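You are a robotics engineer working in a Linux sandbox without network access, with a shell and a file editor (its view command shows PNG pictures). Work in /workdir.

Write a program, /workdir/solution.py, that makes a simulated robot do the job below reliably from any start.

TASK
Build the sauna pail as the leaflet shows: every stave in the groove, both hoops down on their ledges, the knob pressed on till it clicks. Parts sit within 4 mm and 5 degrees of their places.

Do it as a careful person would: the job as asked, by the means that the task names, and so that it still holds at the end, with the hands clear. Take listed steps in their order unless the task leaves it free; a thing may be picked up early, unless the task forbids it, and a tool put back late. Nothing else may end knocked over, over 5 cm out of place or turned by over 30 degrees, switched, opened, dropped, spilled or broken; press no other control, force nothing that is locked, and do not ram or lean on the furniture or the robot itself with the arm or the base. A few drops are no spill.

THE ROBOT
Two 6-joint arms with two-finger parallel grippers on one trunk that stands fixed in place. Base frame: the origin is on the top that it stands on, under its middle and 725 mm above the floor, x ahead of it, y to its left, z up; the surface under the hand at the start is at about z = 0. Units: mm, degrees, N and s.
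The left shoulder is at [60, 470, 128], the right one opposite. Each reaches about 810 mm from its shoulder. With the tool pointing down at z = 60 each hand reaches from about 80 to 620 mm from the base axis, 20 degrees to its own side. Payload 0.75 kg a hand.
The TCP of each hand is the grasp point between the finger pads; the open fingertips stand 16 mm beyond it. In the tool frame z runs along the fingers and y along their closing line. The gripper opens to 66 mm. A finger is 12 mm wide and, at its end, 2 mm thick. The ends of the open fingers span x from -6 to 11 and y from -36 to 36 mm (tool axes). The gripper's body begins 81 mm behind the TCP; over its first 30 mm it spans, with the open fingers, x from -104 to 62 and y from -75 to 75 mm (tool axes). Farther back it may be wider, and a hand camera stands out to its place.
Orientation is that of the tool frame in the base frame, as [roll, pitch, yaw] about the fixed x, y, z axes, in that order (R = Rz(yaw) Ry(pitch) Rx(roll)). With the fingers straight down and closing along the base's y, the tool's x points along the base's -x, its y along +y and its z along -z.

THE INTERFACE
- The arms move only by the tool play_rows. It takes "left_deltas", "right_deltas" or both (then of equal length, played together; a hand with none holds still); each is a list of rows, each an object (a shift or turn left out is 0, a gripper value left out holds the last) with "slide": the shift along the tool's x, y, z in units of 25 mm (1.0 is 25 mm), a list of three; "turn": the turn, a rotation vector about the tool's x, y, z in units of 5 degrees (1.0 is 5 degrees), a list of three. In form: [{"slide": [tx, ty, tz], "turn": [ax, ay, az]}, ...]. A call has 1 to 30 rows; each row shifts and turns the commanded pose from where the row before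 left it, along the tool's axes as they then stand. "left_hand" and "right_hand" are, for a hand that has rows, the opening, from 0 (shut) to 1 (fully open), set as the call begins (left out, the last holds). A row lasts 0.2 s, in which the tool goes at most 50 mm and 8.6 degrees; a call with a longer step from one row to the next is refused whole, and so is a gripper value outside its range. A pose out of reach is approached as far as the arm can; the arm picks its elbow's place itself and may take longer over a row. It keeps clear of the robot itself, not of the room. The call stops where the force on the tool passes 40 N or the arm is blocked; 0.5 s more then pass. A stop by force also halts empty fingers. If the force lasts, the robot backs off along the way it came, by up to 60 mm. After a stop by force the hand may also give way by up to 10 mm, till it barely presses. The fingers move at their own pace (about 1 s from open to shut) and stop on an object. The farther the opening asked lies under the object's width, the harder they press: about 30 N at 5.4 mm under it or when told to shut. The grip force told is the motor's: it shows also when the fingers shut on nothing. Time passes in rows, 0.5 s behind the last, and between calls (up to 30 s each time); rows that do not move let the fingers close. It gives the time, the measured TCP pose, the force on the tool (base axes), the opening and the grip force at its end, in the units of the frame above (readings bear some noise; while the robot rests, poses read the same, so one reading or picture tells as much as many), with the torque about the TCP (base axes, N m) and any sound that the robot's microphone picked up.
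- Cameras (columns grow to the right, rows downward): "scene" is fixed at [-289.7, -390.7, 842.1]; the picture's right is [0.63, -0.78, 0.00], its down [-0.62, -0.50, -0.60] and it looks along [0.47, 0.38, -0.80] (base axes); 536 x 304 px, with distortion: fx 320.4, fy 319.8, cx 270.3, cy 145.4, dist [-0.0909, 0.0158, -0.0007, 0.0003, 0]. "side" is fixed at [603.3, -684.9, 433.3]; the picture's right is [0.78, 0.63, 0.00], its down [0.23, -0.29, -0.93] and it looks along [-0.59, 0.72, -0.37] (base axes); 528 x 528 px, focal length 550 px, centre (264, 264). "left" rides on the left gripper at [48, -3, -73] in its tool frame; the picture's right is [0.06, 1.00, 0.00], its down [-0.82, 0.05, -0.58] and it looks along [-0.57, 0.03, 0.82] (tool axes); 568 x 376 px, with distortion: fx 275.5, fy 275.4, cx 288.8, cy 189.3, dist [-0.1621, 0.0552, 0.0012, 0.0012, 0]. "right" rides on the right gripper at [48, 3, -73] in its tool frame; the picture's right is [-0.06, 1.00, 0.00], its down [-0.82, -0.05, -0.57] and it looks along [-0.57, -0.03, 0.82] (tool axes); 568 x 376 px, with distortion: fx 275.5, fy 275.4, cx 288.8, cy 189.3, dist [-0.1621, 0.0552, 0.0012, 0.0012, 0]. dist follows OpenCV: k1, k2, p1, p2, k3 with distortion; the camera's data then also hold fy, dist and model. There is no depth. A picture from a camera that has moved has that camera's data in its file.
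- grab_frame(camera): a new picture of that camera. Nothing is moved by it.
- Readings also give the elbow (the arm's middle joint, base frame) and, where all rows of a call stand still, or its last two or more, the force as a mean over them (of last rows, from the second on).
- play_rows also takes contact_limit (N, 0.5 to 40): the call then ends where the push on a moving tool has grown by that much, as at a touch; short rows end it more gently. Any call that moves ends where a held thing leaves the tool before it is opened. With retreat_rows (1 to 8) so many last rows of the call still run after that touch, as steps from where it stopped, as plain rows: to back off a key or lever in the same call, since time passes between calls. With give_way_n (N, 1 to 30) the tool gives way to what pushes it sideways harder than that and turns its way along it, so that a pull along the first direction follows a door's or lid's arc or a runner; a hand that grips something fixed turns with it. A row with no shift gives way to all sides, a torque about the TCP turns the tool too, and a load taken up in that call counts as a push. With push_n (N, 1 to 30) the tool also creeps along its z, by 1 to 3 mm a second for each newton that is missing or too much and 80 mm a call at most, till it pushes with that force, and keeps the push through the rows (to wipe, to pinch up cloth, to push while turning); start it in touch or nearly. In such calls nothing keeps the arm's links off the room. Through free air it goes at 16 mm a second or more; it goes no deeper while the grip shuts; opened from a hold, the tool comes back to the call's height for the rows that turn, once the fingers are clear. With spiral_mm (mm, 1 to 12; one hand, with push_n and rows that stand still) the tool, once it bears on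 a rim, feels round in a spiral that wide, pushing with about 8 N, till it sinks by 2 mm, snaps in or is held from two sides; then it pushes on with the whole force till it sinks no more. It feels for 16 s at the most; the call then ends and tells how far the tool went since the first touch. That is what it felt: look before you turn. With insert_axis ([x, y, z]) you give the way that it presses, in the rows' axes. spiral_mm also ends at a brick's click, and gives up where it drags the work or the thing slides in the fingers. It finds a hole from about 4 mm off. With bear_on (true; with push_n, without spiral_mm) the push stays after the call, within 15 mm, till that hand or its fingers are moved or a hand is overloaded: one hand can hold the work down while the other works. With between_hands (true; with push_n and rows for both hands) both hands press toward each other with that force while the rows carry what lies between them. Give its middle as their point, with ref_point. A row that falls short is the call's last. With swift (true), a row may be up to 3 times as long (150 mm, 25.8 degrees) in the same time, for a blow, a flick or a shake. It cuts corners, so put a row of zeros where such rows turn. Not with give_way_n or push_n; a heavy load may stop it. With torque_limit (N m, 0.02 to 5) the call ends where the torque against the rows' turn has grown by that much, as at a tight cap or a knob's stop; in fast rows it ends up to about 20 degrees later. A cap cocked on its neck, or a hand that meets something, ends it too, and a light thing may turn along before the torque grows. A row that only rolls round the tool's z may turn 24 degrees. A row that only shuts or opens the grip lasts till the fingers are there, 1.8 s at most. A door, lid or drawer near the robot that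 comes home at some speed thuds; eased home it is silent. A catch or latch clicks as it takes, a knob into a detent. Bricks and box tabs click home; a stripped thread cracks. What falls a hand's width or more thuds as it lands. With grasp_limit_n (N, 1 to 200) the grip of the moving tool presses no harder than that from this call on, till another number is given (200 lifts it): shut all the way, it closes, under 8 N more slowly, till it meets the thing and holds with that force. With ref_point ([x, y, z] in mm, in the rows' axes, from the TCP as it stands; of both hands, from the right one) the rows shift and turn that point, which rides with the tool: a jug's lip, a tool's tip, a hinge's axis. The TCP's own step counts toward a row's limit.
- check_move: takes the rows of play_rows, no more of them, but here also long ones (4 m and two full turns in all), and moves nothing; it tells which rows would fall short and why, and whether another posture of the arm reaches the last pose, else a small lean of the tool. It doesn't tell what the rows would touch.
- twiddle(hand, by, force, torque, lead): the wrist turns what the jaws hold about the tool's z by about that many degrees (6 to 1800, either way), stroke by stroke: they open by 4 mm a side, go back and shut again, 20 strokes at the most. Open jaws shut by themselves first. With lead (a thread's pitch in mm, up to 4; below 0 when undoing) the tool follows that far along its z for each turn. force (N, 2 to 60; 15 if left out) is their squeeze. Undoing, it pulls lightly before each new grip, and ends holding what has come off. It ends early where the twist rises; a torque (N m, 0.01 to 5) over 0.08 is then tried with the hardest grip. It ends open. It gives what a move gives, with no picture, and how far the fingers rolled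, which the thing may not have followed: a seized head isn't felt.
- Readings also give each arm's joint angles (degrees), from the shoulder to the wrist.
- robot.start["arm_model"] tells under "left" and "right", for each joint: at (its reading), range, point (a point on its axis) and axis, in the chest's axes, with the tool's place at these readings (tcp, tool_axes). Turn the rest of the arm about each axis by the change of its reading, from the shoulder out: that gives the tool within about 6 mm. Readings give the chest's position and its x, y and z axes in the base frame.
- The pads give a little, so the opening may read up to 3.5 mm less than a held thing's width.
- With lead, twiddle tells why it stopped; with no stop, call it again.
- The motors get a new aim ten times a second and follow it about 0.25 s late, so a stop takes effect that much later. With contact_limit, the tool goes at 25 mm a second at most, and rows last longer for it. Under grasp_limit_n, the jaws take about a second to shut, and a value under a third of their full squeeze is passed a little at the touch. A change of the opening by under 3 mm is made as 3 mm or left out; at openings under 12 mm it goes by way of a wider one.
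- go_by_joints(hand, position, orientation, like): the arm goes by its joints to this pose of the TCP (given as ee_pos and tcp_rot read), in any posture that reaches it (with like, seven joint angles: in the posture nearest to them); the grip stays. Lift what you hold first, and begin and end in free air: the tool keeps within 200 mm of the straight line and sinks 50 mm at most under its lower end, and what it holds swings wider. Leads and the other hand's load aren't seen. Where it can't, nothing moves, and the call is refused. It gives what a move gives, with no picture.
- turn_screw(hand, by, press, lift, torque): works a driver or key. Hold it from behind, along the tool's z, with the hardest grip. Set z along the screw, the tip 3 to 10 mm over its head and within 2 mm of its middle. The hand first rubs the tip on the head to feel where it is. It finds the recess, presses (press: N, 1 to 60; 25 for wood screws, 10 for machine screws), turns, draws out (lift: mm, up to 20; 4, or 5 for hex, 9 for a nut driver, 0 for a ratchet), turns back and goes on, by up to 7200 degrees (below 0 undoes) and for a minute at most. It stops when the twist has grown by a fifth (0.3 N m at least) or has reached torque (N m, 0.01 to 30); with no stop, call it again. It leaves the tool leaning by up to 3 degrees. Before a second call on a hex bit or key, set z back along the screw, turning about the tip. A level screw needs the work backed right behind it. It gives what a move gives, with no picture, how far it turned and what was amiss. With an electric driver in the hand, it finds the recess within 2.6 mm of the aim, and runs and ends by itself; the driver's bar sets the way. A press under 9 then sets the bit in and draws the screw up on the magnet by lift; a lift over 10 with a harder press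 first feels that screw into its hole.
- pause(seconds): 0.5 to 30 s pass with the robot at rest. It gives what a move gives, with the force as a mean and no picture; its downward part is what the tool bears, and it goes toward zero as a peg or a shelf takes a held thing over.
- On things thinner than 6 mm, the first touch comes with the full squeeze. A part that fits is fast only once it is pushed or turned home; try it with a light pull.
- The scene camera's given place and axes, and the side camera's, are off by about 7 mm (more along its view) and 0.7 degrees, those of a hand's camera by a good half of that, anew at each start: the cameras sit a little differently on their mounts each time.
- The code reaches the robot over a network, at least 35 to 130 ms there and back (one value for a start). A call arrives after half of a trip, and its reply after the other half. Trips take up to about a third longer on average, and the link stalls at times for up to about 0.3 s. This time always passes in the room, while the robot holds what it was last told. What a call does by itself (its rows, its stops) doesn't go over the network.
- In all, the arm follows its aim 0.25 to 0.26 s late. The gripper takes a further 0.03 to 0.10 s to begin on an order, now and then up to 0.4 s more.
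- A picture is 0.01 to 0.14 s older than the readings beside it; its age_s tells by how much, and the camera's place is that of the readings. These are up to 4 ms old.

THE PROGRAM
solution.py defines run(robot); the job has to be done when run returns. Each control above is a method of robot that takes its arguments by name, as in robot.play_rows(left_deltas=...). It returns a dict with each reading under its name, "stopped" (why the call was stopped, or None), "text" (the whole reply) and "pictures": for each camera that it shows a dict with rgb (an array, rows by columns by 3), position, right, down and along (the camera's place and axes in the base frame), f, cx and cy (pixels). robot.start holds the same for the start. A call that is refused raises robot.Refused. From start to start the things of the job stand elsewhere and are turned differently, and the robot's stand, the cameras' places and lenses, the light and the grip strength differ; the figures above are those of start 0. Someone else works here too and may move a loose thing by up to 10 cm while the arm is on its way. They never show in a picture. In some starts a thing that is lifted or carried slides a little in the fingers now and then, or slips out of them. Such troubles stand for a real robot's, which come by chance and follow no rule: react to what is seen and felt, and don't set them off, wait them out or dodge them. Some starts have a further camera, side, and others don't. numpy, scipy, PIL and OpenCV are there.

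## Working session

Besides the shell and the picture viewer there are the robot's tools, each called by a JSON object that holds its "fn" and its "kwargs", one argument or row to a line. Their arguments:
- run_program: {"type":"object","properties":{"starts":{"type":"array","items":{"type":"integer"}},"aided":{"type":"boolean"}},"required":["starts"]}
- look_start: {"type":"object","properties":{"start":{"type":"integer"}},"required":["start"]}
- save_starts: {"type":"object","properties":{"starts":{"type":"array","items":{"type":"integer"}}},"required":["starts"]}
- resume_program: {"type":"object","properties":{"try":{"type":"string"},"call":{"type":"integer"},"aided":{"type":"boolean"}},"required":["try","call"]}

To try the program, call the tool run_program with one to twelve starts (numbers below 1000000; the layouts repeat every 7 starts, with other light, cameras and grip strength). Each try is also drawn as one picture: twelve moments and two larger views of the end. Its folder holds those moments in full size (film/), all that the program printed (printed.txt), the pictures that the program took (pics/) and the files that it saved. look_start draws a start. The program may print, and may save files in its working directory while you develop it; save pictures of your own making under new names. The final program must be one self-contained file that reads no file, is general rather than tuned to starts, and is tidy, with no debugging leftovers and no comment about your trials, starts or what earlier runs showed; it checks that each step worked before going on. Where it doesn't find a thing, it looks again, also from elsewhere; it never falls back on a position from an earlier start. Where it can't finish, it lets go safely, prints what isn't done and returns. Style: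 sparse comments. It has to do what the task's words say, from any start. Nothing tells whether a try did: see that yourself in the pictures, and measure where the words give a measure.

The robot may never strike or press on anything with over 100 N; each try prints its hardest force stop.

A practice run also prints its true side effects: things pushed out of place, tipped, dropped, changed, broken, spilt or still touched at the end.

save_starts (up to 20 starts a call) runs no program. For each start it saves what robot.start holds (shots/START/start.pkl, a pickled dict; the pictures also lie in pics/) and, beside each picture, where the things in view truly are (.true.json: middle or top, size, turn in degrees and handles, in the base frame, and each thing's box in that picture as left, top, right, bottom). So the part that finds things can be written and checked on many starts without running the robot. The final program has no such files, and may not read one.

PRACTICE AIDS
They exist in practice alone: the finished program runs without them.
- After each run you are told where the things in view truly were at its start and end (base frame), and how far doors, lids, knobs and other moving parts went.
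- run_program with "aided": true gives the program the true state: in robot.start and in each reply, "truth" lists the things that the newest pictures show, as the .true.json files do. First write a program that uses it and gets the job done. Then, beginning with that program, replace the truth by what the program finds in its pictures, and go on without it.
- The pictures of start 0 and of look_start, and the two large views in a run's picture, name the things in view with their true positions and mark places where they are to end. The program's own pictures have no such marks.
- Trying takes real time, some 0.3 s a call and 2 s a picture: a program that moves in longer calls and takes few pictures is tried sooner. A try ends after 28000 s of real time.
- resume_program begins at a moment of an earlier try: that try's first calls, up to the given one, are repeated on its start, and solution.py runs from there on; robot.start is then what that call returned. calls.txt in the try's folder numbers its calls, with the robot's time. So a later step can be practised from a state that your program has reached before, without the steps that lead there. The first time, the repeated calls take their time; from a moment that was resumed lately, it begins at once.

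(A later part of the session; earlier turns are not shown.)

```bash
cd /workdir/dev; cat src/20_view.py src/30_shapes.py
```

```text
# ---------------------------------------------------------------- pictures

BRIGHT = vec(1, 1, 1) / 3


def picture_pose(picture):
    axes = np.array([picture['right'], picture['down'], picture['along']], float).T
    return Pose(picture['position'], Rotation.from_matrix(axes).as_matrix())


def sample(image, uv):
    flat = np.asarray(uv, np.float32).reshape(-1, 2)
    grid = np.resize(flat, (len(flat) // 1024 + 1, 1024, 2)) if len(flat) else np.zeros((1, 1, 2), np.float32)
    values = cv2.remap(image, grid, None, cv2.INTER_LINEAR, borderMode=cv2.BORDER_REPLICATE)
    return values.reshape(-1, *image.shape[2:])[:len(flat)].reshape(*uv.shape[:-1], *image.shape[2:])


class View:
    def __init__(self, picture):
        self.rgb = np.asarray(picture['rgb'], np.float32)
        self.pose = picture_pose(picture)
        self.focal = vec(picture['f'], picture.get('fy', picture['f']))
        self.middle = vec(picture['cx'], picture['cy'])
        self.dist = vec(*picture.get('dist', [0] * 5))
        self.size = vec(self.rgb.shape[1], self.rgb.shape[0])
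        self.smooth = cv2.GaussianBlur(self.rgb, (0, 0), .7)
        self.fingers = []

    def project(self, points, pose=None):
        pose = pose or self.pose
        c = (np.asarray(points) - pose.p) @ pose.R
        z = np.maximum(c[..., 2], 1.)
        x, y = c[..., 0] / z, c[..., 1] / z
        r = np.minimum(x * x + y * y, 3.)
        k1, k2, p1, p2, k3 = self.dist
        d = 1 + r * (k1 + r * (k2 + r * k3))
        return self.middle + self.focal * np.stack([x * d + 2 * p1 * x * y + p2 * (r + 2 * x * x),
                                                    y * d + p1 * (r + 2 * y * y) + 2 * p2 * x * y], -1)

    def inside(self, uv, margin=3):
        return np.all((uv > margin) & (uv < self.size - 1 - margin), axis=-1)

    def hidden(self, points, others=()):
        mask = ~self.inside(self.project(points))
        for shape, pose in [*self.fingers, *others]:
            back = pose.inv()
            mask[~mask] = shape.hides(back(points[~mask]), back(self.pose.p), shape.margin)
        return mask


class Shape:
    """Points on a thing's edges with the two faces that meet there, and the convex blocks that it is made of.

    A thing with a tint is known by its silhouette, being that way off the colour around it.
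    The tops of a pale thing are brighter than what lies around them.
    """

    def __init__(self, *hulls, pitch=4., tint=None, pale=False, margin=.8):
        self.margin, self.tint, self.pale = margin, tint, pale
        self.rows = np.zeros((0, 4, 3))
        hulls = [ConvexHull(corners) for corners in hulls]
        self.blocks = [np.unique(hull.equations.round(4), axis=0) for hull in hulls]
        for hull in hulls:
            for i, facet in enumerate(hull.simplices):
                for k, j in enumerate(hull.neighbors[i]):
                    faces = hull.equations[[i, j], :3]
                    if i < j and faces[0] @ faces[1] < .9999:
                        self.add_line(*hull.points[np.delete(facet, k)], *faces, pitch)
        for block in self.blocks:
            point, _, first, second = self.rows.transpose(1, 0, 2)
            covered = [((point + .3 * (a - 1.5 * b)) @ block[:, :3].T + block[:, 3]).max(1) < 0
                       for a, b in ((first, second), (second, first))]
            self.rows = self.rows[~(covered[0] | covered[1]) | ((first * second).sum(1) > .6)]

    @staticmethod
    def joined(parts, pale=False):
        whole = Shape(tint=parts[0][0].tint, pale=pale)
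        for shape, pose in parts:
            rows = shape.rows @ pose.R.T
            rows[:, 0] += pose.p
            whole.rows = np.concatenate([whole.rows, rows])
            for block in shape.blocks:
                normals = block[:, :3] @ pose.R.T
                whole.blocks.append(np.c_[normals, block[:, 3] - normals @ pose.p])
        return whole

    def only(self, keep):
        part = copy.copy(self)
        part.rows = self.rows[keep(self.rows[:, 0])]
        return part

    def add_line(self, a, b, first, second, pitch):
        n = max(1, round(norm(b - a) / pitch))
        rows = [[a + (b - a) * (i + .5) / n, (b - a) / n, first, second] for i in range(n)]
        self.rows = np.concatenate([self.rows, rows])

    def add_circle(self, radius, z, outward, upward, pitch=5.):
        for a in np.linspace(0, 360, round(2 * np.pi * radius / pitch), endpoint=False):
            row = [radius * heading(a) + z * UP, pitch * heading(a + 90), upward * UP, outward * heading(a)]
            self.rows = np.concatenate([self.rows, [row]])
        return self

    def hides(self, points, eye, margin):
        mask = np.zeros(len(points), bool)
        for block in self.blocks:
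            near, far = points @ block[:, :3].T + block[:, 3] - margin, block[:, :3] @ eye + block[:, 3] - margin
            t = near / (near - far + 1e-9)
            enter, leave = np.where(near > 0, t, 0).max(1), np.where(far > 0, t, 1).min(1)
            mask |= (enter < leave) & ~((near > 0) & (far > 0)).any(1)
        return mask


class Outline:
    """The edges of a shape that a view should show, as points some 3 pixels apart."""

    def __init__(self, view, shape, pose, others=(), above=-np.inf):
        self.view = view
        point, tangent, first, second = shape.rows.transpose(1, 0, 2)
        eye = pose.inv()(view.pose.p)
        a, b = (unit(eye - point) * first).sum(1), (unit(eye - point) * second).sum(1)
        sharp = ((first * second).sum(1) < .6) & (shape.tint is None)
        keep = ((a * b < 0) | (sharp & (np.minimum(a, b) > .12))) & (pose(point)[:, 2] > above)
        uv = view.project(pose(point))
        along = 10 * (view.project(pose(point + .1 * tangent)) - uv)
        keep &= np.diff(np.cumsum(np.linalg.norm(along, axis=1) * keep) // 3, prepend=0) > 0
        keep[keep] = ~shape.hides(point[keep], eye, -.05)
        keep[keep] = ~view.hidden(pose(point[keep]), others)
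        self.points, uv, along = point[keep], uv[keep], unit(along[keep])
        self.across = along[:, ::-1] * (-1, 1)
        top = (np.maximum(first[:, 2], second[:, 2]) > .99)[keep] & shape.pale
        out = (first + second)[keep] - np.outer(top, UP)
        self.across *= np.sign(((view.project(pose(self.points + .2 * out)) - uv) * self.across).sum(1))[:, None]
        self.signed, self.tint = (top, BRIGHT) if shape.tint is None else (np.ones_like(top), shape.tint)

    def contrast(self, uv, half=1.):
        shape = (-1,) + (1,) * (uv.ndim - 2)
        across = self.across.reshape(*shape, 2)
        step = sample(self.view.smooth, uv - half * across) - sample(self.view.smooth, uv + half * across)
        return np.where(self.signed.reshape(shape), step @ self.tint, np.linalg.norm(step, axis=-1) / 3 ** .5)

    def match(self, pose, reach):
        uv = self.view.project(pose(self.points))
        steps = np.arange(-reach - .5, reach + .6, .5)
        at, along = uv[:, None] + self.across[:, None] * steps[:, None], self.across[:, None, ::-1] * (-1, 1)
        c = sum(self.contrast(at + k * along) for k in (-1, 0, 1)) / 3
        low, mid, high = c[:, :-2], c[:, 1:-1], c[:, 2:]
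        merit = np.sqrt(np.maximum(mid, 0)) * ((mid >= low) & (mid > high)) * np.exp(-(steps[1:-1] / reach) ** 2)
        best = np.arange(len(uv)), merit.argmax(1)
        bend = np.minimum(low[best] - 2 * mid[best] + high[best], -1e-6)
        shift = steps[1:-1][best[1]] + np.clip(.25 * (low[best] - high[best]) / bend, -.5, .5)
        self.found = uv + self.across * shift[:, None]
        self.weight = np.clip((mid[best] - 4) / 20, 0, 1) * (merit[best] > 0)

    def misses(self, pose):
        return ((self.view.project(pose(self.points)) - self.found) * self.across).sum(1)


def solve(residuals, x, sigma, weight=1., scale=np.inf, rounds=4):
    """Robust least squares in which each unknown is also drawn to 0 by its sigma. Gives the covariance too."""
    x, prior = np.array(x, float), np.diag(1 / np.asarray(sigma, float) ** 2)
    for _ in range(rounds):
        r = residuals(x)
        J = np.array([residuals(x + d) - r for d in np.eye(len(x)) * .01]) / .01
        weighted = J * weight / (1 + (r / scale) ** 2)
        spread = np.linalg.inv(weighted @ J.T + prior)
        x -= spread @ (weighted @ r + prior @ x)
    return x, spread


class Fit:
    """A thing's pose fitted to its edges in a view. sigma: how well the guess is known, in its own axes."""

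    def __init__(self, view, shapes, guess, sigma, others=(), above=-np.inf, reaches=(5, 3, 2, 1.5)):
        x = np.zeros(6)
        for reach in reaches:
            outlines = [Outline(view, shape, guess.nudged(x), others, above) for shape in shapes]
            for outline in outlines:
                outline.match(guess.nudged(x), reach)
            weight = np.concatenate([outline.weight for outline in outlines])

            def misses(x):
                return np.concatenate([outline.misses(guess.nudged(x)) for outline in outlines])
            x, self.spread = solve(misses, x, sigma, 2 * weight, reach / 3, rounds=3)
        self.pose, self.outlines = guess.nudged(x), outlines
        self.count = int(((abs(misses(x)) < .8) & (weight > .15)).sum())
        self.total, self.share = len(weight), self.count / max(len(weight), 1)
        if hasattr(view, 'n'): LOG.append(dict(kind='fit', n=view.n, uv=np.concatenate([view.project(self.pose(o.points)) for o in outlines]), miss=misses(x), weight=weight, pose=(self.pose.p, self.pose.R), guess=(guess.p, guess.R)))  #DBG

    def doubt(self, point=(0, 0, 0)):  #DBG
        J = np.hstack([np.eye(3), np.radians(np.cross(np.eye(3), point)).T])  #DBG
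        return np.sqrt(np.diag(J @ self.spread @ J.T))  #DBG


def slid(view, shape, pose, span, others=(), above=-np.inf, turns=(0,)):
    """The pose, shifted over the table and turned, at which the shape's edges have the most contrast."""
    outline = Outline(view, shape, pose, others, above)
    if not len(outline.points):
        return pose
    grain = norm(pose(outline.points.mean(0)) - view.pose.p) / view.focal[0]
    ticks = np.arange(-span, span + .01, max(2 * grain, span / 16))
    shifts = np.stack([*np.meshgrid(ticks, ticks), np.zeros((len(ticks),) * 2)], -1).reshape(-1, 3)
    best = []
    for turn in turns:
        turned = Pose(pose.p, rot_z(turn) @ pose.R)
        uv = view.project(turned(outline.points)[:, None] + shifts)
        score = (np.sqrt(np.clip(outline.contrast(uv, max(1.5, np.diff(ticks)[0] / grain * .7)), 0, 90))
                 * view.inside(uv)).mean(0)
        best.append((score.max(), turned.shifted(shifts[score.argmax()])))
    return max(best, key=lambda b: b[0])[1]


def combined(x=(0,), y=(0,), z=(0,), roll=(0,), pitch=(0,)):
    return np.array(list(itertools.product(x, y, z, roll, pitch, [0])), float)


def likeliest(outline, pose, moves, cost, count):
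    """Moves, each unlike the others, after which the edges that they shift have the most contrast."""
    if not len(outline.points):
        return
    turns = Rotation.from_rotvec(moves[:, 3:], degrees=True).as_matrix()
    uv = outline.view.project(pose((turns @ outline.points.T).transpose(2, 0, 1) + moves[:, :3]))
    weight = np.clip((uv * outline.across[:, None]).sum(-1).std(1), .01, 10) ** 2
    score = weight @ (np.sqrt(np.clip(outline.contrast(uv, 2.), 0, 40)) * outline.view.inside(uv))
    score = score / (score.max() + 1e-9) - cost
    for _ in range(count):
        if score.max() > 0:
            best = score.argmax()
            score[(abs(moves - moves[best]) < 2.5).all(1)] = 0
            yield best


def refit(view, shape, pose, pivot, moves, sigma, others=(), above=-np.inf):
    """The best fit near the pose or near the likeliest of some moves about a pivot; far moves have to fit better."""
    centred, guess = Shape.joined([(shape, Pose(-pivot))]), pose @ Pose(pivot)
    cost = .003 * abs(moves / sigma).sum(1)
    fits = [(0, Fit(view, [centred], guess, sigma, others, above, (6, 4, 2.5, 1.5)))]
    for i in likeliest(Outline(view, centred, guess, others, above), guess, moves, cost, 8):
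        fits.append((.01 + cost[i], Fit(view, [centred], guess.nudged(moves[i]), sigma, others, above, (4, 2.5, 1.5))))
    fit = max(fits, key=lambda f: f[1].count / (f[1].total + 5) - f[0])[1]
    if hasattr(view, 'n'): LOG[-len(fits):] = [LOG[-len(fits):][[f for _, f in fits].index(fit)]]  #DBG
    fit.pose = fit.pose @ Pose(-pivot)
    return fit


# ---------------------------------------------------------------- the parts and the fingers

RIM_Z, FLOOR_Z, DISC_APOTHEM, RING_OUTER = 32., 6., 74.7, 95.
STAVE_INNER, STAVE_HEIGHT, STAVE_HALF_ANGLE = 75., 128., 14.8
STAVE_STEPS = ((0, 58, 90.75), (58, 98, 87.9), (98, STAVE_HEIGHT, 85.))  # from, to, outer radius
NECK_Z, PEG_Z, PEG_X = 185., 197., 4.35
RACK_Z = 12.
HOOP_HEIGHT, HOOP_WALL = 18., 2.4
SLOT_RADIUS, TOP_Z = 75.1, FLOOR_Z + STAVE_HEIGHT
KNOB_HEIGHT = 28.
COPPER, BLACK = vec(.4, -.3, -.4), vec(-.1, -.7, 0)


def prism(outline, low, high):
    return [(x, y, z) for x, y in outline for z in (low, high)]


def box(x, y, z):
    return [(a, b, c) for a in x for b in y for c in z]


def stave_blocks():
    """In the stave's own frame: the foot's inner edge runs along y through the origin, and x points outward."""
    half = STAVE_INNER * np.tan(np.radians(STAVE_HALF_ANGLE))
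    angles = np.linspace(-STAVE_HALF_ANGLE, STAVE_HALF_ANGLE, 7)
    return [prism([(0, half), (0, -half)] + [(r * heading(a))[:2] - (STAVE_INNER, 0) for a in angles], low, high)
            for low, high, r in STAVE_STEPS]


def handle_blocks():
    thick = (0, 2 * PEG_X)
    return [box(thick, (-17.5, 17.5), [STAVE_HEIGHT]) + box(thick, (-11, 11), [150]), box(thick, (-11, 11), (150, NECK_Z)),
            prism([(4 * heading(a))[:2] + (PEG_X, 0) for a in range(0, 360, 30)], NECK_Z, PEG_Z)]


def finger_corners(side, gap=0.):
    corners = np.array([(-1.7, 0, 16), (7.9, 0, 16), (-1.7, 3.2, 16), (7.9, 3.2, 16),
                        (-23.5, 5.9, -45), (17.2, 5.5, -38), (-23.5, 25, -45), (19.2, 25, -38)])
    return (corners + (0, gap / 2, 0)) * (1, side, 1)


def slot(k):
    """A stave's place in the pail's frame, whose origin is the middle of the disc's top."""
    return Pose(R=rot_z(30 * k)) @ Pose((SLOT_RADIUS, 0, FLOOR_Z - RIM_Z))


class Hoop(Shape):
    """In its own frame, whose origin is the middle of its lower edge."""

    def __init__(self, name, radius, ledge, tint):
        super().__init__(tint=tint, margin=2.)
        self.name, self.radius, self.ledge = name, radius, ledge
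        self.pinch = vec(radius - HOOP_WALL / 2, 0, 0)
        piece = Shape(box((radius - 1.8, radius - 1.4), (-12, 12), (1.5, HOOP_HEIGHT - 1.5)))
        self.blocks = Shape.joined([(piece, Pose(R=rot_z(a))) for a in range(0, 360, 15)]).blocks
        self.add_circle(radius, 17.5, 1, 1).add_circle(radius, .8, 1, -1).add_circle(radius - HOOP_WALL, HOOP_HEIGHT, -1, 1)


COPPER_HOOP, BLACK_HOOP = Hoop('copper hoop', 91.5, 58., COPPER), Hoop('black hoop', 88.5, 98., BLACK)
STAVE = Shape(*stave_blocks(), pitch=.8)
HANDLE = Shape(*stave_blocks(), *handle_blocks(), pitch=.8)
WALL = Shape.joined([(HANDLE.only(lambda p: p[:, 2] > STAVE_HEIGHT + 1), slot(0))] + [
    (STAVE.only(lambda p: (p[:, 2] > STAVE_HEIGHT - .1) & (abs(p[:, 1]) < 18)), slot(k)) for k in range(1, 12)], pale=True)
WALL.margin = -.5
KNOB = Shape([r * heading(a) + z * UP for r, z in ((10.8, 0), (15.2, 6), (15.6, 21), (12, KNOB_HEIGHT))
              for a in range(0, 360, 12)], pitch=2.5)
PEG = Shape.joined([(HANDLE.only(lambda p: p[:, 2] > STAVE_HEIGHT + 1), Pose((-PEG_X, 0, -PEG_Z)))], pale=True)
DISC = Shape(prism([(DISC_APOTHEM / np.cos(np.radians(15)) * heading(15 + 30 * k))[:2] for k in range(12)],
                   FLOOR_Z - RIM_Z, 0), pale=True).only(lambda p: p[:, 2] > -.1)
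BULK = Shape(prism([(104 * heading(a))[:2] for a in range(0, 360, 30)], -RIM_Z, TOP_Z - RIM_Z))
RING = Shape(tint=COPPER).add_circle(RING_OUTER, 0, 1, 1)
FINGERS = {s: Shape(finger_corners(s), box((-30, 24), (5 * s, 60 * s), (-70, -38)), margin=1.2) for s in (1, -1)}
OPEN_FINGERS = Shape(finger_corners(1, FULL_OPEN), finger_corners(-1, FULL_OPEN),
                     pitch=2.5, tint=-BRIGHT).only(lambda p: p[:, 2] > -30)
HAND_BODY = np.array(box((-24, 20), (-47, 47), [-42]) + box((-28, 28), (-75, -40, 0, 40, 75), (-75, -111))
                     + box([62], (-14, 14), (-60, -90)) + box((-104, -65), (-25, 25), (-81, -130))
                     + box((-35, 35), (-35, 35), (-150, -200)), float)
```

```bash
cd /workdir/dev; cat src/40_find.py src/60_hoops.py
```

```text
# ---------------------------------------------------------------- finding things

class Plan:
    """A view redrawn from above, for things at one height."""

    def __init__(self, view, middle, span, z, grain, others=()):
        ticks = np.arange(-span, span + .01, grain)
        self.grain = grain
        self.points = np.stack([*np.meshgrid(middle[0] + ticks, middle[1] + ticks), np.full((len(ticks),) * 2, z)], -1)
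        self.rgb = sample(view.smooth, view.project(self.points))
        self.seen = ~view.hidden(self.points.reshape(-1, 3), others).reshape(self.rgb.shape[:2])
        self.seen &= unit(self.points - view.pose.p) @ view.pose.R[:, 2] > .5

    def kernel_points(self, span):
        ticks = np.arange(-(span // self.grain), span // self.grain + 1) * self.grain
        return np.stack(np.meshgrid(ticks, ticks), -1)

    def mean(self, values, kernel, needed=.5):
        """The mean of the values under the kernel at each place; nan where too little of it is in view."""
        kernel = np.float32(kernel / kernel.sum())
        seen, total = (cv2.filter2D(np.float32(a), -1, kernel, borderType=cv2.BORDER_CONSTANT)
                       for a in (self.seen, values * self.seen))
        return np.where(seen > needed, total / np.maximum(seen, .01), np.nan)

    def match(self, shape, turns, middle, span):
        """Where and how turned the shape's edges in this plane best fit edges that are brighter inside."""
        light = cv2.GaussianBlur(np.log(self.rgb.mean(-1) + 20), (0, 0), 1.3 / self.grain)
        slope = np.stack(np.gradient(light, self.grain)[::-1])
        slope = np.float32(slope / (np.linalg.norm(slope, axis=0) + .03) * self.seen)
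        point, _, first, second = shape.rows.transpose(1, 0, 2)
        inward, half = -unit((first + second)[:, :2]), int(np.linalg.norm(point[:, :2], axis=1).max() / self.grain) + 2
        found = []
        for turn in turns:
            R, kernel = rot_z(turn)[:2, :2], np.zeros((2 * half + 1, 2 * half + 1, 2), np.float32)
            column, row = (point[:, :2] @ R.T / self.grain + half).round().astype(int).T
            np.add.at(kernel, (row, column), inward @ R.T / len(point))
            score = sum(cv2.filter2D(slope[i], -1, kernel[..., i], borderType=cv2.BORDER_CONSTANT) for i in (0, 1))
            found.append((*self.best(score, middle, span), turn))
        place, score, turn = max(found, key=lambda f: f[1])
        return Pose(place, rot_z(turn)), score

    def best(self, score, middle, span):
        near = np.linalg.norm(self.points[..., :2] - middle[:2], axis=-1) < span
        score = np.where(near & ~np.isnan(score), score, -1e3)
        at = np.unravel_index(score.argmax(), score.shape)
        return self.points[at], score[at]


def log_colours(rgb):
    """Brightness, red over green and green over blue, which a change of exposure only shifts or leaves alone."""
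    r, g, b = np.moveaxis(np.log(rgb + 8), -1, 0)
    return g, r - g, g - b


def spot_disc(view, middle, span, heights=(0,)):
    """Roughly where the bright disc within the copper ring is, and how well it stands out."""
    found = []
    for height in heights:
        plan = Plan(view, middle, span + 100, RIM_Z + height, 2.5)
        light, red, _ = log_colours(plan.rgb)
        r = np.linalg.norm(plan.kernel_points(115), axis=-1)
        inner, brim, groove, ring, table = (r < 64), (r > 64) & (r < 74), (r > 78) & (r < 88), (r > 84) & (r < 96), r > 102
        score = (np.minimum(plan.mean(light, inner, .4), plan.mean(light, brim, .4)) - plan.mean(light, groove, .4)
                 + plan.mean(red, ring, .4) - plan.mean(red, table & (r < 114), .3))
        found.append(plan.best(score, middle, span))
    return max(found, key=lambda f: f[1])


def fit_disc(view, middle, span, sigma):
    place, score = spot_disc(view, middle, span, sigma[2] * np.linspace(-1.6, 1.6, 5))
    if score > .5:
        guess = slid(view, DISC, Pose(place), 4, turns=range(-15, 15, 5))
        fit = Fit(view, [DISC], guess, sigma, reaches=(9, 7, 5, 3, 2, 1.5))
        if fit.share > .8 and fit.count > 40:
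            return fit


def spot_hoop(view, hoop, middle, span, others):
    plan = Plan(view, middle, span + 115, HOOP_HEIGHT / 2, 2., others)
    tone = np.log(plan.rgb + 8) @ hoop.tint
    r = np.linalg.norm(plan.kernel_points(hoop.radius + 22), axis=-1) - hoop.radius + HOOP_WALL / 2
    wall, inside, outside = (plan.mean(tone, abs(r - at) < 3, .4) for at in (0, -13, 13))
    return plan.best(wall - np.maximum(inside, outside), middle, span)


def fit_hoop(view, hoop, middle, span, others):
    place, score = spot_hoop(view, hoop, middle, span, others)
    fit = Fit(view, [hoop], Pose(place * (1, 1, 0)), (5, 5, 1, .3, .3, .01), others, reaches=(7, 4, 2.5, 1.5))
    note('   hoop', hoop.name, score, fit.share, fit.count, fit.pose.p, turn_of(fit.pose.R))  #DBG
    if score > .08 and fit.share > .5 and fit.count > 60:
        return fit


def spot_knob(view, middle, span, others):
    plan = Plan(view, middle, span + 40, KNOB_HEIGHT / 2, 2., others)
    _, red, yellow = log_colours(plan.rgb)
    tone = red - .5 * yellow
    points = plan.kernel_points(36)
    r, way = np.linalg.norm(points, axis=-1), np.arctan2(points[..., 1], points[..., 0]) // (np.pi / 3)
    around = np.sort(np.nan_to_num([plan.mean(tone, (r > 24) & (r < 34) & (way == i)) for i in range(-3, 3)]), axis=0)
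    return plan.best(plan.mean(tone, r < 13, .8) - around[-2], middle, span)


def fit_knob(view, middle, span, others):
    place, score = spot_knob(view, middle, span, others)
    fit = Fit(view, [KNOB], Pose(place * (1, 1, 0)), (5, 5, 1.5, .5, .5, .01), reaches=(9, 5, 3, 1.5))
    note('   knob', score, fit.share, fit.count, fit.pose.p, turn_of(fit.pose.R))  #DBG
    if score > .12 and fit.share > .5:
        return fit


def rack_layout(with_handle):
    """The staves of a rack in its own frame, which lies on their feet and is turned as they are."""
    return [(HANDLE if with_handle and (x, y) == (-50, 30) else STAVE, Pose((x - 5, y, 0)))
            for x in (-50, 0, 50) for y in (30, -30)]


def fit_rack(view, parts, middle, span):
    tops = Shape.joined([part for part in parts if part[0] is STAVE]).only(lambda p: p[:, 2] > STAVE_HEIGHT - .1)
    plan = Plan(view, middle, span + 90, RACK_Z + STAVE_HEIGHT, 1.5)
    pose, score = plan.match(tops, range(-132, -47, 3), middle, span)
    fit = Fit(view, [Shape.joined(parts, pale=True)], pose.shifted(-STAVE_HEIGHT * UP), (4, 4, 3, .7, .7, 3), above=35)
    note('rack', score, fit.share, fit.count, fit.pose.p, turn_of(fit.pose.R))  #DBG
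    if score > .35 and fit.share > .6:
        return fit


def fit_mount(arm, views):
    """Where the hand's camera really sits, from the outline of the open fingers."""
    view = copy.copy(views[0])
    view.smooth = np.sort([v.smooth for v in views], axis=0)[-2:].mean(0)
    view.pose, view.fingers = arm.stated_mount, []
    fit = Fit(view, [OPEN_FINGERS], Pose(), (5, 5, 5, .3, .3, .3), reaches=(45, 30, 20, 12, 6, 3, 2))
    note('mount', arm.name, fit.share, fit.count, fit.pose.p, turn_of(fit.pose.R))  #DBG
    return fit.pose.inv() @ arm.stated_mount if fit.share > .6 else None


def calibrate(sightings):
    """The pail's pose, the joint and camera offsets that bring the sightings of it together, and how many agree.

    A sighting is an arm, its joint readings and the disc's pose in its camera's frame.
    """
    arms = list(dict.fromkeys(arm for arm, _, _ in sightings))
    arm, q, disc = sightings[0]
    first = arm.forward(q + arm.offsets) @ arm.mount @ disc
    known = np.concatenate([[0, 0, 0]] + [np.r_[arm.offsets, np.zeros(6)] for arm in arms])

    def pail(x):
        return standing(first.p[0] + x[0], first.p[1] + x[1], RIM_Z, bearing(first.R[:, 0]) + x[2])

    def misses(x):
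        rows, back = [], pail(x).inv()
        for arm, q, disc in sightings:
            own = x[3 + 12 * arms.index(arm):][:12]
            miss = back @ arm.forward(q + own[:6]) @ arm.mount.nudged(own[6:]) @ disc
            rows.append(np.r_[miss.p / .5, miss.R[:2, 2] / np.radians(.3), wrap(bearing(miss.R[:, 0]), 30) / .2])
        return np.ravel(rows)

    sigma = [100] * 3 + ([2, 2, 2, 4, 4, 6] + [.7] * 3 + [.2] * 3) * len(arms)
    x, _ = solve(misses, known, sigma, rounds=3)
    x, spread = solve(misses, x, sigma, scale=3)
    note('calib', len(sightings), np.sqrt((misses(x).reshape(-1, 6) ** 2).mean(0)) * vec(.5, .5, .5, .3, .3, .2), pail(x).p, bearing(pail(x).R[:, 0]))  #DBG
    for i, arm in enumerate(arms): note('  ', arm.name, x[3 + 12 * i:][:12], '+-', np.sqrt(np.diag(spread))[3 + 12 * i:][:6])  #DBG
    agreeing = int((abs(misses(x)).reshape(-1, 6).max(1) < 6).sum())
    return pail(x), {arm: x[3 + 12 * i:][:12] for i, arm in enumerate(arms)}, agreeing

    # ------------------------------------------------------------ hoops

    def watch(self, arm, height):
        """Brings a free hand to where its camera overlooks the pail."""
        axes = leaning(90 * arm.side, 33, -90 * arm.side)
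        goal = self.vantage(arm, at_height(self.pail, height).p, axes, 290 + (125 - height) / 2, 14)
        arm.line(goal, step=30, rest=2, opening=FULL_OPEN)

    def see_wall(self, view, others=()):
        """The pail's pose from the tops of its staves."""
        pose = level(self.pail, RIM_Z)
        for span in (0, 40):
            if span:
                pose = slid(view, WALL, pose, span, others, turns=(-6, -3, 0, 3, 6))
            fit = Fit(view, [WALL], pose, (4, 4, 2, .4, .4, 1.5), others, reaches=(6, 4, 2.5, 1.5))
            note('   wall', fit.share, fit.count, fit.pose(vec(0, 0, TOP_Z - RIM_Z)), turn_of(fit.pose.R), '+-', fit.doubt((0, 0, 102)))  #DBG
            if fit.share > .6 and fit.count > 35:
                return fit.pose
        raise Trouble('the pail was not found')

    def hoop_on_pail(self, arm, hoop):
        """The hoop's pose if it lies round the staves."""
        self.watch(arm, 95)
        view = arm.look()
        self.pail = self.see_wall(view)
        tilts, guess = range(-14, 15, 2), self.pail @ Pose((0, 0, 100 - RIM_Z))
        moves = combined(z=np.arange(FLOOR_Z + hoop.ledge, TOP_Z + 6, 2.5) - 100, roll=tilts, pitch=tilts)
        fit = refit(view, hoop, guess, vec(0, 0, 0), moves, (1.5, 1.5, 6, 3, 3, .01), [(WALL, self.pail)])
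        note('   on pail', fit.share, fit.count, fit.pose.p - self.pail.p + (0, 0, RIM_Z), 'tilt', fit.pose.R[:2, 2] * 57.3, '+-', fit.doubt())  #DBG
        return fit.pose if fit.share > .5 and fit.count > 20 else None

    def find_hoop(self, arm, hoop):
        hiding = [(BULK, self.pail)]
        expected = vec(self.pail_at_first.p[0] - 135, self.pail_at_first.p[1] + 240 * arm.side, 0)
        spotted, score = spot_hoop(self.scene(), hoop, expected, 260, hiding)
        note('scene hoop', spotted, score)  #DBG
        for middle in (spotted, expected, expected + (120, 0, 0), expected + (0, 100 * arm.side, 0)):
            goals = (self.vantage(arm, middle, leaning(0, tilt, 0), 290, 14) for tilt in range(10, 60, 5))
            goal = next((goal for goal in goals if not self.strain(arm, goal)), None)
            if goal:
                arm.line(at_height(goal, 250), goal, step=30, rest=2, opening=FULL_OPEN)
                fit = fit_hoop(arm.look(), hoop, middle, 130, hiding)
                if fit:
                    return fit.pose.p
        raise Trouble(f'the {hoop.name} was not found')

    def plan_hoop(self, arm, hoop, middle):
        """The hoop turned so that its x points to where it is pinched, the grip, and that bearing over the pail."""
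        options = []
        for side, tilt in itertools.product((1, -1), range(0, 46, 5)):
            grip = Pose(hoop.pinch + (3 + tilt / 12) * UP, leaning(90 * side, tilt, 90 * side - 180)) @ Pose(-TIP)
            pick = min((self.strain(arm, *(standing(*middle[:2], z, a) @ grip for z in (0, 70))) + abs(a) / 10, a)
                       for a in range(-150, 151, 10))
            put = min((self.strain(arm, *(standing(*self.pail.p[:2], z, a * arm.side) @ grip for z in (132, 230)))
                       + abs(a - 90) / 3, a * arm.side) for a in range(60, 131, 10))
            options.append((pick[0] + put[0] + tilt, side, tilt, standing(*middle[:2], 0, pick[1]), grip, put[1]))
        best = min(options, key=lambda option: option[0])
        note('== hoop', best[:3], bearing(best[3].R[:, 0]), best[5])  #DBG
        return best[3:]

    def take_hoop(self, arm, hoop, pose, grip):
        arm.line((pose @ grip).shifted(140 * UP), (pose @ grip).shifted(55 * UP), step=25, opening=26, rest=2)
        fit = Fit(arm.look(), [hoop], pose, (3, 1.5, 1, .3, .3, .01), reaches=(12, 7, 4, 2))
        note('   near', fit.share, fit.count, fit.total, fit.pose.p - pose.p)  #DBG
        if fit.share < .3:
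            raise Trouble(f'the {hoop.name} is not where it was')
        pose = level(fit.pose, 0)
        arm.lower(pose @ grip, TIP, (20, 11, 4))
        arm.inch((pose @ grip).shifted(4 * UP), TIP, -4 * UP, .8)
        note('   tip', arm.pose(TIP))  #DBG
        arm.grasp(hoop.name, level(arm.pose @ grip.inv(), 0), 1, 6)
        arm.line(arm.pose.shifted(25 * UP), arm.pose.shifted(45 * UP), step=6, rest=2)
        fit = refit(arm.look(), hoop, arm.held, hoop.pinch + 10 * UP, HOOP_SLIPS, (.3, 1, 2, 2, 2, .3))
        sunk = (arm.held.inv() @ fit.pose)(hoop.pinch)[2]
        note('   lifted', fit.share, fit.count, sunk, turn_of(arm.held.R.T @ fit.pose.R))  #DBG
        if fit.share > .6:
            arm.load.pose = arm.pose.inv() @ fit.pose
            if sunk < -5:
                raise Trouble(f'the {hoop.name} has slid in the fingers')

    def set_hoop(self, arm, hoop, towards):
        eye = self.other(arm)

        def tool(z, far, tilt, wide=0.):
            """With the hoop shifted away from the hand, tilted down that way, and held wide of the handle."""
            place = self.pail(vec(wide, 0, z - RIM_Z)) - far * heading(towards)
            return arm.holding_at(Pose(place, rot_z(towards) @ rot_y(-tilt)))

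        def see_hoop():
            """From the other hand, whose view is tied to this one's by the pail, and its depth by the pinch."""
            view = eye.look()
            view.pose = self.pail @ seen_from_aside.inv() @ view.pose
            fit = refit(view, hoop, arm.held, hoop.pinch + 10 * UP, HOOP_SLIPS, (2, 2, 3, 2, 2, 1), [(WALL, self.pail)])
            sight, across = fit.pose.p - view.pose.p, arm.pose.R[:, 1]
            pose = fit.pose.shifted(sight * ((arm.pose(TIP) - fit.pose(hoop.pinch + 10 * UP)) @ across) / (sight @ across))
            note('   hoop', fit.share, fit.count, rot_z(-towards) @ (pose.p - self.pail(vec(0, 0, TOP_Z - RIM_Z))), 'tilt', turn_of(rot_z(-towards) @ pose.R), 'slid', (pose.p - fit.pose.p) @ unit(sight), 'moved', (arm.held.inv() @ pose)(hoop.pinch) - hoop.pinch)  #DBG
            if fit.share > .45:
                arm.load.pose = arm.pose.inv() @ pose

        start = arm.held
        arm.line(*map(arm.holding_at, (at_height(start, 90), standing(170, 270 * arm.side, 228, 30 * arm.side))),
                 tool(228, 0, 0, 15), tool(185, 0, 0, 15), step=20, rest=2)
        self.watch(eye, 125)
        self.pail = self.see_wall(arm.look(), [(hoop, arm.held)])
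        seen_from_aside = self.see_wall(eye.look(), [(hoop, arm.held)])
        see_hoop()
        pull = max(0., 3.4 - (hoop.radius - HOOP_WALL - STAVE_STEPS[-1][2]))
        arm.line(tool(162, 2, 4, 5), step=10)
        for extra in (0, 0, 1.5, -1):
            arm.line(tool(149, 2.5, 4, 1), step=6, rest=2)
            see_hoop()
            middle = arm.load.pose.p
            arm.lower(tool(135, 2.5, 4), middle, (6, 3, 0))
            arm.line(tool(134.5, -pull - extra, 4), step=2, rest=2)
            goal = tool(130.5, -pull - extra, 2.5)
            arm.line(goal, step=3, rest=2)
            left = self.pail.inv()(goal(TIP))[2] + RIM_Z - TOP_Z  # till the inner fingertip is level with the staves
            arm.inch(goal, TIP, -np.clip(left + .5, 1, 7) * UP, .7)
            see_hoop()
            edge = self.pail.inv()(arm.held(np.array([hoop.radius * heading(a) for a in range(-90, 91, 15)])))[:, 2]
            note('   edge', edge + RIM_Z - TOP_Z, 'tip', self.pail.inv()(arm.pose(TIP))[2] + RIM_Z - TOP_Z)  #DBG
            if edge.max() + RIM_Z < TOP_Z - .8:
                break
            arm.line(tool(136, 0, 4), step=4)
        arm.grip(14)
        arm.line(arm.pose.shifted(90 * UP))

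    def ease_hoop(self, hoop, pose):
        """Levels a hoop that hangs askew: draws its high side outward and down."""
        high = bearing(-pose.R[:, 2])
        pose = Pose(pose.p, pose.R @ rot_z(-bearing(pose.R[:, 0])))
        options = []
        for arm, a, side, tilt in itertools.product(self.arms, range(-50, 51, 10), (1, -1), range(0, 41, 5)):
            top = pose(rot_z(high + a) @ hoop.pinch + HOOP_HEIGHT * UP)
            tool = Pose(top, rot_z(high + a) @ leaning(90 * side, tilt, 90 * side - 180)) @ Pose(-TIP)
            handle = abs(wrap(high + a - bearing(self.pail.R[:, 0]))) < 32
            options.append((self.strain(arm, tool, tool.shifted(40 * UP)) + abs(a) + tilt / 2 + 500 * handle, arm, tool, high + a))
        _, arm, tool, towards = min(options, key=lambda option: option[0])
        note('== ease', arm.name, high, towards, tool(TIP))  #DBG
        self.park(self.other(arm))
        arm.line(arm.within_reach(at_height(tool, 250), arm.shoulder), tool.shifted(40 * UP), opening=20, rest=2)
        before, self.pail = self.pail, self.see_wall(arm.look(), [(hoop, pose)])
        tool = tool.shifted(self.pail.p - before.p)
        if tool(TIP)[2] > TOP_Z + 14:
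            arm.lower(tool, TIP, (6, -3, -10))
            arm.grip(0)
            edge = Pose(self.pail(vec(0, 0, TOP_Z - RIM_Z + HOOP_HEIGHT - 10)) + (hoop.pinch[0] + 2.5) * heading(towards), tool.R)
            arm.line((edge @ Pose(-TIP)).shifted(UP), step=3)
            arm.line((edge @ Pose(-TIP)).shifted(-8 * UP), step=3)
            arm.grip(14)
        else:
            arm.grip(0)
            arm.lower(tool.shifted(3 * heading(towards)), TIP, (max(TOP_Z - tool(TIP)[2], 0) + 8, 8, 4))
            arm.press(tool(TIP)[2] + 4 - (FLOOR_Z + hoop.ledge + HOOP_HEIGHT), 8, drift=.3 * heading(towards))
            arm.line(arm.pose.shifted(8 * heading(towards) + 3 * UP), step=4)
        arm.line(at_height(arm.pose, TOP_Z + 70))
        self.park(arm)

    def move_hoop(self, arm, hoop):
        eye = self.other(arm)
        pose = self.hoop_on_pail(eye, hoop) if hoop in self.carried else None
        if not pose:
            self.park(eye)
            pose, grip, towards = self.plan_hoop(arm, hoop, self.find_hoop(arm, hoop))
            self.take_hoop(arm, hoop, pose, grip)
            self.carried.add(hoop)
            self.set_hoop(arm, hoop, towards)
            self.park(arm)
            pose = self.hoop_on_pail(eye, hoop)
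        for _ in range(4):
            if not pose:
                raise Trouble(f'the {hoop.name} is not seen on the pail')
            if pose.p[2] < FLOOR_Z + hoop.ledge + 3.5 and slant(pose) < 3.5:
                return self.park(eye)
            save(self, 'askew', pose=pose)  #DBG
            self.ease_hoop(hoop, pose)
            pose = self.hoop_on_pail(eye, hoop)
        raise Trouble(f'the {hoop.name} does not go down on its ledge')
```

```bash
cd /workdir/dev; cat src/70_knob.py src/90_run.py; cat b.sh build.py ed.py off.py rep.py; cat i1.py
```

```text
    # ------------------------------------------------------------ knob

    def plan_knob(self, middle):
        """The arm and the tool's pose to take the knob with."""
        options = []
        for arm, towards, tilt in itertools.product(self.arms, range(-90, 91, 5), range(28, 66, 2)):
            tool = Pose((*middle[:2], 14), leaning(towards, tilt, towards - 180)) @ Pose((-3, 0, -7))
            options.append((self.strain(arm, tool, tool.shifted(40 * UP), tool @ Pose((0, 0, -30))) + tilt, arm, tool))
        cost, arm, tool = min(options, key=lambda option: option[0])
        note('== knob', cost, arm.name, bearing(-tool.R[:, 2]), 180 - slant(tool), arm.slack(tool), self.room(tool))  #DBG
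        return arm, tool

    def find_knob(self):
        hiding = [(BULK, self.pail)]
        expected = self.pail_at_first.p + (-170, -100, 0)
        spotted, score = spot_knob(self.scene(), expected, 260, hiding)
        note('scene knob', spotted, score)  #DBG
        for middle in (spotted, expected, expected + (50, -130, 0), expected + (170, -90, 0), expected + (0, 220, 0)):
            middle = middle * (1, 1, 0)
            arm = self.left if middle[1] > 0 else self.right
            goals = (self.vantage(arm, middle, leaning(towards * arm.side, tilt, towards * arm.side - 180), 210, 14)
                     for tilt in range(10, 60, 3) for towards in (35, 60, 90))
            goal = next((goal for goal in goals if not self.strain(arm, goal)), None)
            if goal:
                self.park(self.other(arm))
                arm.line(arm.within_reach(at_height(arm.pose, 250), goal.p), at_height(goal, 250), goal,
                         step=30, rest=2, opening=50)
                fit = fit_knob(arm.look(), middle, 110, hiding)
                if fit:
                    return arm, level(fit.pose, 0)
        raise Trouble('the knob was not found')

    def take_knob(self):
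        finder, pose = self.find_knob()
        arm, tool = self.plan_knob(pose.p)
        grip, near = pose.inv() @ tool, (tool @ Pose((0, 0, -15))).shifted(30 * UP)
        if arm is not finder:
            self.park(finder)
            arm.line(at_height(near, 250), step=30, opening=50)
        arm.line(near, step=15, rest=2)
        fit = Fit(arm.look(), [KNOB], pose, (3, 3, 1.5, .3, .3, .01), reaches=(12, 7, 3, 2))
        note('   near', fit.share, fit.count, fit.pose.p - pose.p, '+-', fit.doubt())  #DBG
        if fit.share < .5:
            raise Trouble('the knob is not where it was')
        pose = level(fit.pose, fit.pose.p[2])
        arm.lower(pose @ grip, vec(3, 0, 7), (20, 13, 6, 0))
        arm.grasp('knob', pose, 22, 36)
        arm.load.pose = arm.load.pose.shifted(-arm.load.pose(vec(0, 0, 14)) * (0, 1, 0))
        arm.line(arm.pose.shifted(40 * UP), step=8)
        return arm

    def set_knob(self, arm):
        peg = level(self.pail, RIM_Z) @ slot(0) @ Pose((PEG_X, 0, PEG_Z))

        def tool(height, aside=(0, 0, 0)):
            yaw = 125 * arm.side - bearing(peg.R[:, 0]) - bearing(-arm.load.pose.R[2])
            return arm.holding_at(peg @ Pose(height * UP + aside, rot_z(yaw)))

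        def seen():
            view = arm.look()
            knob = refit(view, KNOB, arm.held, vec(0, 0, 14), KNOB_SLIPS, (1, 1, 1.5, 1.5, 1.5, .01))
            note('   knob', knob.share, knob.count, (arm.held.inv() @ knob.pose).p, turn_of(arm.held.R.T @ knob.pose.R), '+-', knob.doubt())  #DBG
            if knob.share > .5:
                arm.load.pose = arm.pose.inv() @ knob.pose
            top = Fit(view, [PEG], peg, (2, 2, 1, .3, .3, 1), [(KNOB, arm.held)], reaches=(10, 6, 3, 1.5))
            note('   peg', top.share, top.count, (peg.inv() @ top.pose).p, '+-', top.doubt(), 'rel', top.pose.inv()(arm.held.p))  #DBG
            return top.pose if top.share > .4 else peg

        arm.line(arm.pose.shifted(vec(40, 60 * arm.side, 190)), tool(45), tool(24), step=20, rest=2)
        peg = seen()
        for x, y in ((0, 0), (0, 0), (1.5, 0), (-1.5, 0), (0, 1.5), (0, -1.5)):
            arm.line(tool(16), step=6, rest=2)
            peg = seen()
            arm.lower(tool(0, (x, y, 0)), arm.load.pose.p, (9, 6, 3))
            arm.inch(tool(3, (x, y, 0)), arm.load.pose.p, -5 * UP)
            arm.inch(tool(-2, (x, y, 0)), arm.load.pose.p, -4 * UP, .2)
            depth = -peg.inv()(arm.held.p)[2]
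            note('   depth', depth)  #DBG
            if depth > 3.5:
                break
            arm.line(tool(4), step=4)
        else:
            raise Trouble('the knob does not go on the peg')
        arm.inch(arm.pose, TIP, -max(10 - depth, 1) * UP)
        arm.grip(50)
        self.knob = peg.shifted((NECK_Z - PEG_Z + 1) * UP)
        arm.line(arm.pose.shifted(45 * UP), step=10, rest=2)

    def press_knob(self, arm):
        axes = leaning(125 * arm.side, 28, 125 * arm.side - 180)
        tool = Pose(self.knob(KNOB_HEIGHT * UP), axes) @ Pose(-TIP)
        arm.line(arm.within_reach(at_height(arm.pose, max(arm.pose.p[2], 260)), tool.p), tool.shifted(25 * UP), rest=2, opening=50)
        fit = Fit(arm.look(), [KNOB], self.knob, (2, 2, 1.5, .5, .5, .01), reaches=(10, 6, 3, 1.5))
        note('   on peg', fit.share, fit.count, fit.pose.p - self.knob.p)  #DBG
        if fit.share < .45:
            self.knob = None
            raise Trouble('the knob is not seen on the peg')
        tool = tool.shifted(fit.pose.p - self.knob.p)
        arm.grip(0)
        arm.lower(tool, TIP, (10, 6, 2.5))
        arm.press(10, 33, step=4)
        arm.line(tool.shifted(4 * UP), step=4)
        arm.line(tool.shifted(35 * UP), step=10)
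        if not arm.clicked:
            raise Trouble('the knob did not click')

    def move_knob(self):
        if not self.knob:
            self.presser = self.take_knob()
            self.set_knob(self.presser)
            save(self, 'peg', knob=self.knob)  #DBG
        self.press_knob(self.presser)

    # ------------------------------------------------------------ the whole job

    def get_ready(self):
        self.attempt(self.calibrate)
        for arm in self.arms:
            self.attempt(self.find_rack, arm)
            self.park(arm)
        self.attempt(self.move_pail)

    def steps(self):
        left, right = self.arms
        return [('finding the bottom', self.get_ready),
                ('the handle stave', lambda: self.stave(left, 0)),
                ('the left staves', lambda: self.staves(left, (1, 2, 3, 4, 5))),
                ('the right staves', lambda: self.staves(right, (6, 7, 11, 10, 8, 9))),
                ('the copper hoop', lambda: self.attempt(self.move_hoop, left, COPPER_HOOP)),
                ('the black hoop', lambda: self.attempt(self.move_hoop, right, BLACK_HOOP)),
                ('the knob', lambda: self.attempt(self.move_knob))]


def run(robot):
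    job = Job(robot)
    steps = job.steps()
    try:
        while steps:
            steps[0][1]()
            save(job, 'step%d' % (8 - len(steps)))  #DBG
            steps.pop(0)
        print('The pail is built.')
    except (Trouble, robot.Refused) as trouble:
        print(f'Stopped, as {trouble}. Not done: {", ".join(name for name, _ in steps)}.')
        note('STOPPED', trouble)  #DBG
    try:
        job.let_go()
    except (Trouble, robot.Refused) as trouble:
        print(f'The hands may not be clear, as {trouble}.')
#!/bin/sh
cd /workdir; python3 dev/build.py dev/x0.py "$@"
import sys,glob,re
final='final' in sys.argv
extra=[a for a in sys.argv[1:] if a.endswith('.py')]
files=[f for f in sorted(glob.glob('/workdir/dev/src/*.py')) ]
s=''.join(open(f).read() for f in files)
open('/workdir/dev/lib.py','w').write(s)
s+=''.join(open(f).read() for f in extra)
if final:
    s=''.join(l for l in s.splitlines(True) if not l.rstrip().endswith('#DBG'))
    s=re.sub(r'\n{4,}','\n\n\n',s)
else:
    s+='''

_run = run
def run(robot):
    import traceback
    class Counted:
        def __getattr__(self, k):
            a = getattr(robot, k)
            if k in ('start', 'Refused'): return a
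            def f(**kw):
                r = a(**kw); CALLS[0] += 1
                if 'truth' in r: LOG.append(dict(kind='truth', truth=r['truth']))
                heard = [l for l in r['text'].split('\\n') if any(w in l for w in ('sound', 'heard', 'click', 'thud', 'microphone'))]
                if heard: note('   ~~', heard)
                return r
            return f
    try:
        _run(Counted())
    except Exception:
        traceback.print_exc(); note(traceback.format_exc())
    finally:
        pickle.dump(LOG, open('log.pkl', 'wb')); open('notes.txt', 'w').write('\\n'.join(NOTES) + '\\n')
'''
open('/workdir/solution.py','w').write(s)
import os; os.chdir('/workdir/dev/src')
def sub(f,a,b,n=1):
    s=open(f).read(); assert s.count(a)>=1,(f,a); open(f,'w').write(s.replace(a,b,n))
def between(f,a,b,new):
    s=open(f).read(); i=s.index(a); j=s.index(b,i) if b else len(s); open(f,'w').write(s[:i]+new+s[j:])
H,A,V,S,F,C,O,K,R='00_head.py 10_arm.py 20_view.py 30_shapes.py 40_find.py 50_cell.py 60_hoops.py 70_knob.py 90_run.py'.split()
import sys,pickle; sys.path.insert(0,'/workdir/dev')
from lib import *
import lib
from crop import stack
from plot import scatter
class Fake:
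    def __init__(s,n): s.start=pickle.load(open('/workdir/shots/%d/start.pkl'%n,'rb'))
    def grab_frame(s,camera): return {'pictures':{camera:s.next}}
def flush(): print('\n'.join(NOTES)); NOTES.clear()
def draw(view,fits=(),pts=(),s=2,box=None,gamma=1,text=None):
    im=cv2.resize(view.rgb,None,fx=s,fy=s,interpolation=cv2.INTER_CUBIC).clip(0,255); im=(255*(im/255)**gamma).astype(np.uint8)[...,::-1].copy()
    dot=lambda u,c:cv2.circle(im,tuple(((u+.5)*s-.5).round().astype(int).tolist()),1,c,-1)
    for f in fits:
        for o in f.outlines:
            if o.view.rgb is not view.rgb: continue
            for u,m,w in zip(view.project(f.pose(o.points)),o.misses(f.pose),o.weight): dot(u,(255,0,0) if w<.15 else (0,255,0) if abs(m)<.8 else (0,0,255))
    for P in pts:
        for u in view.project(P):
            if view.inside(u,-1): dot(u,(255,0,255))
    if box is not None: im=im[int(box[1]*s):int(box[3]*s),int(box[0]*s):int(box[2]*s)].copy()
    if text: cv2.putText(im,text,(3,12),0,.45,(0,255,255))
    return im
def show(ims,cols): cv2.imwrite('/workdir/pics/m.png',stack(ims,cols))
def view_of(e):
    v=View(e['pic'])
    if 'pose' in e:
        v.pose=Pose(*e['pose']); v.tool=v.pose@Pose(*e['mount']).inv(); v.q=e['q']
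        v.fingers=[(FINGERS[s],v.tool@Pose((0,s*e['width']/2,0))) for s in (1,-1)]
    return v
exec(open('/workdir/dev/x0.py').read())
def things(T): return T['things'] if isinstance(T,dict) else T
def job_at(e):
    """The job as it stood at a logged picture, and the view."""
    J=Job(Fake(0)); d=e['job']; P=lambda p:p and Pose(*p); sh=lambda n:HANDLE if n=='h' else STAVE
    J.pail,J.pail_at_first,J.knob=P(d['pail']),P(d['first']),P(d['knob']); J.placed={k:(sh(n),P(p)) for k,(n,p) in d['placed'].items()}
    for a in J.arms:
        if a.name in d['racks']: J.racks[a]=P(d['racks'][a.name])
        J.racked[a]=[(sh(n),P(p)) for n,p in d['racked'][a.name]]; a.q=a.inverse(P(d['tool'][a.name]))
        h=d['held'][a.name]
        if h: a.load=Load(h[0],a.pose.inv()@P(h[1]),None,0)
    return J,getattr(J,e['h']),view_of(e)
def notes_of(run,pattern):
    import re,glob
    for r in sorted(glob.glob('/workdir/runs/%s*'%run)):
        L=pickle.load(open(r+'/log.pkl','rb')); k=None
        for l in open(r+'/notes.txt').read().split('\n'):
            if l.startswith('=='): k=l.split()[2] if 'slot' in l else l.split()[1]
            if l.startswith('   pic'): n=int(l.split()[1])
            if re.search(pattern,l): yield r.split('start')[1],k,n,L,re.sub(r'\s+',' ',l)
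"""rep.py RUN: digest of the notes of each try of a run"""
import sys,glob,re
for d in sorted(glob.glob('/workdir/runs/%s_*'%sys.argv[1]),key=lambda d:int(d.split('start')[1])):
    try: N=open(d+'/notes.txt').read().split('\n')
    except Exception: print(d,'no notes'); continue
    print('#',d[14:],'|',open(d+'/printed.txt').read().strip()[-300:].replace('\n',' / '))
    out=[]; cur=None
    for l in N:
        w=l.split()
        if l.startswith('== slot'): cur=['%s:t%s'%(w[2],w[7])]; out.append(cur)
        elif l.startswith('=='): cur=[w[1]]; out.append(cur)
        elif cur is None: pass
        elif l.startswith('   depth'):
            if not 21.5<float(w[1])<27: cur.append('d%.0f'%float(w[1]))
        elif l.startswith('   in hand'):
            v=[float(x) for x in re.findall(r'-?\d+\.?\d*(?:e-?\d+)?',l)]
            if v[0]<.55 or max(abs(x) for x in v[2:5])>3.5: cur.append('[%.2f y%.0f z%.0f]'%(v[0],v[3],v[4]))
        elif l.startswith('   placed') and (float(w[2])<.6 and int(w[3])>20): cur.append('p%s=%s'%(w[1],w[2]))
        elif l.startswith('   pail') and float(w[1])<.55: cur.append('P%s/%s'%(w[1],w[2]))
        elif l.startswith('   on pail'): v=[float(x) for x in re.findall(r'-?\d+\.?\d*(?:e-?\d+)?',l)]; cur.append('on%.2f z%.0f t%.0f'%(v[0],v[4],(v[5]**2+v[6]**2)**.5))
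        elif l.startswith('   edge'): cur.append('e%.1f'%max(float(x) for x in re.findall(r'-?\d+\.?\d*',l.split('tip')[0])))
        elif l.startswith('   lifted'): cur.append('s%.0f'%float(w[3]))
        elif l.startswith('   ~~'): cur.append(l.split('heard:')[-1].strip(" ]'"))
        elif 'TROUBLE' in l or 'STOPPED' in l: cur.append('<'+' '.join(w[1:])+'>')
        elif l.startswith('   !!'): cur.append('!'+('lim' if 'limits' in l else 'reach' if 'reach' in l else 'left' if 'left the' in l else 'stop'))
    pre=[l.strip()[:90] for l in N[:next((i for i,l in enumerate(N) if l.startswith('== slot')),len(N))] if l.startswith(('calib 1','drag','   !!','   TROUBLE'))]
    print('  ',' ; '.join(pre)); print('  ',' | '.join(' '.join(c) for c in out))
from off import *
res={}
for s,k,n,L,l in notes_of(sys.argv[1],'^   pail'):
    if k is None: continue
    J,arm,v=job_at(L[n]); held=[(HANDLE if k=='0' else STAVE,arm.held)] if arm.load else []
    J.see_pail(v,held); w=NOTES[-1].split(); t=[t for t in things(L[n-1]['truth']) if t['name']=='pail bottom']
    p=[float(x) for x in NOTES[-1].split('[')[1].split(']')[0].split()]
    res.setdefault((s,k),[]).append('%s>%s/%s(%s)'%(l.split()[1][1:],w[1][1:] if w[1]<'1' else '1',w[2],','.join('%.1f'%x for x in vec(*p)-t[0]['centre']-(0,0,16)) if t else ''))
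for k,v in res.items():
    if int(k[1])>4: print(k,' '.join(v[:5]))
```

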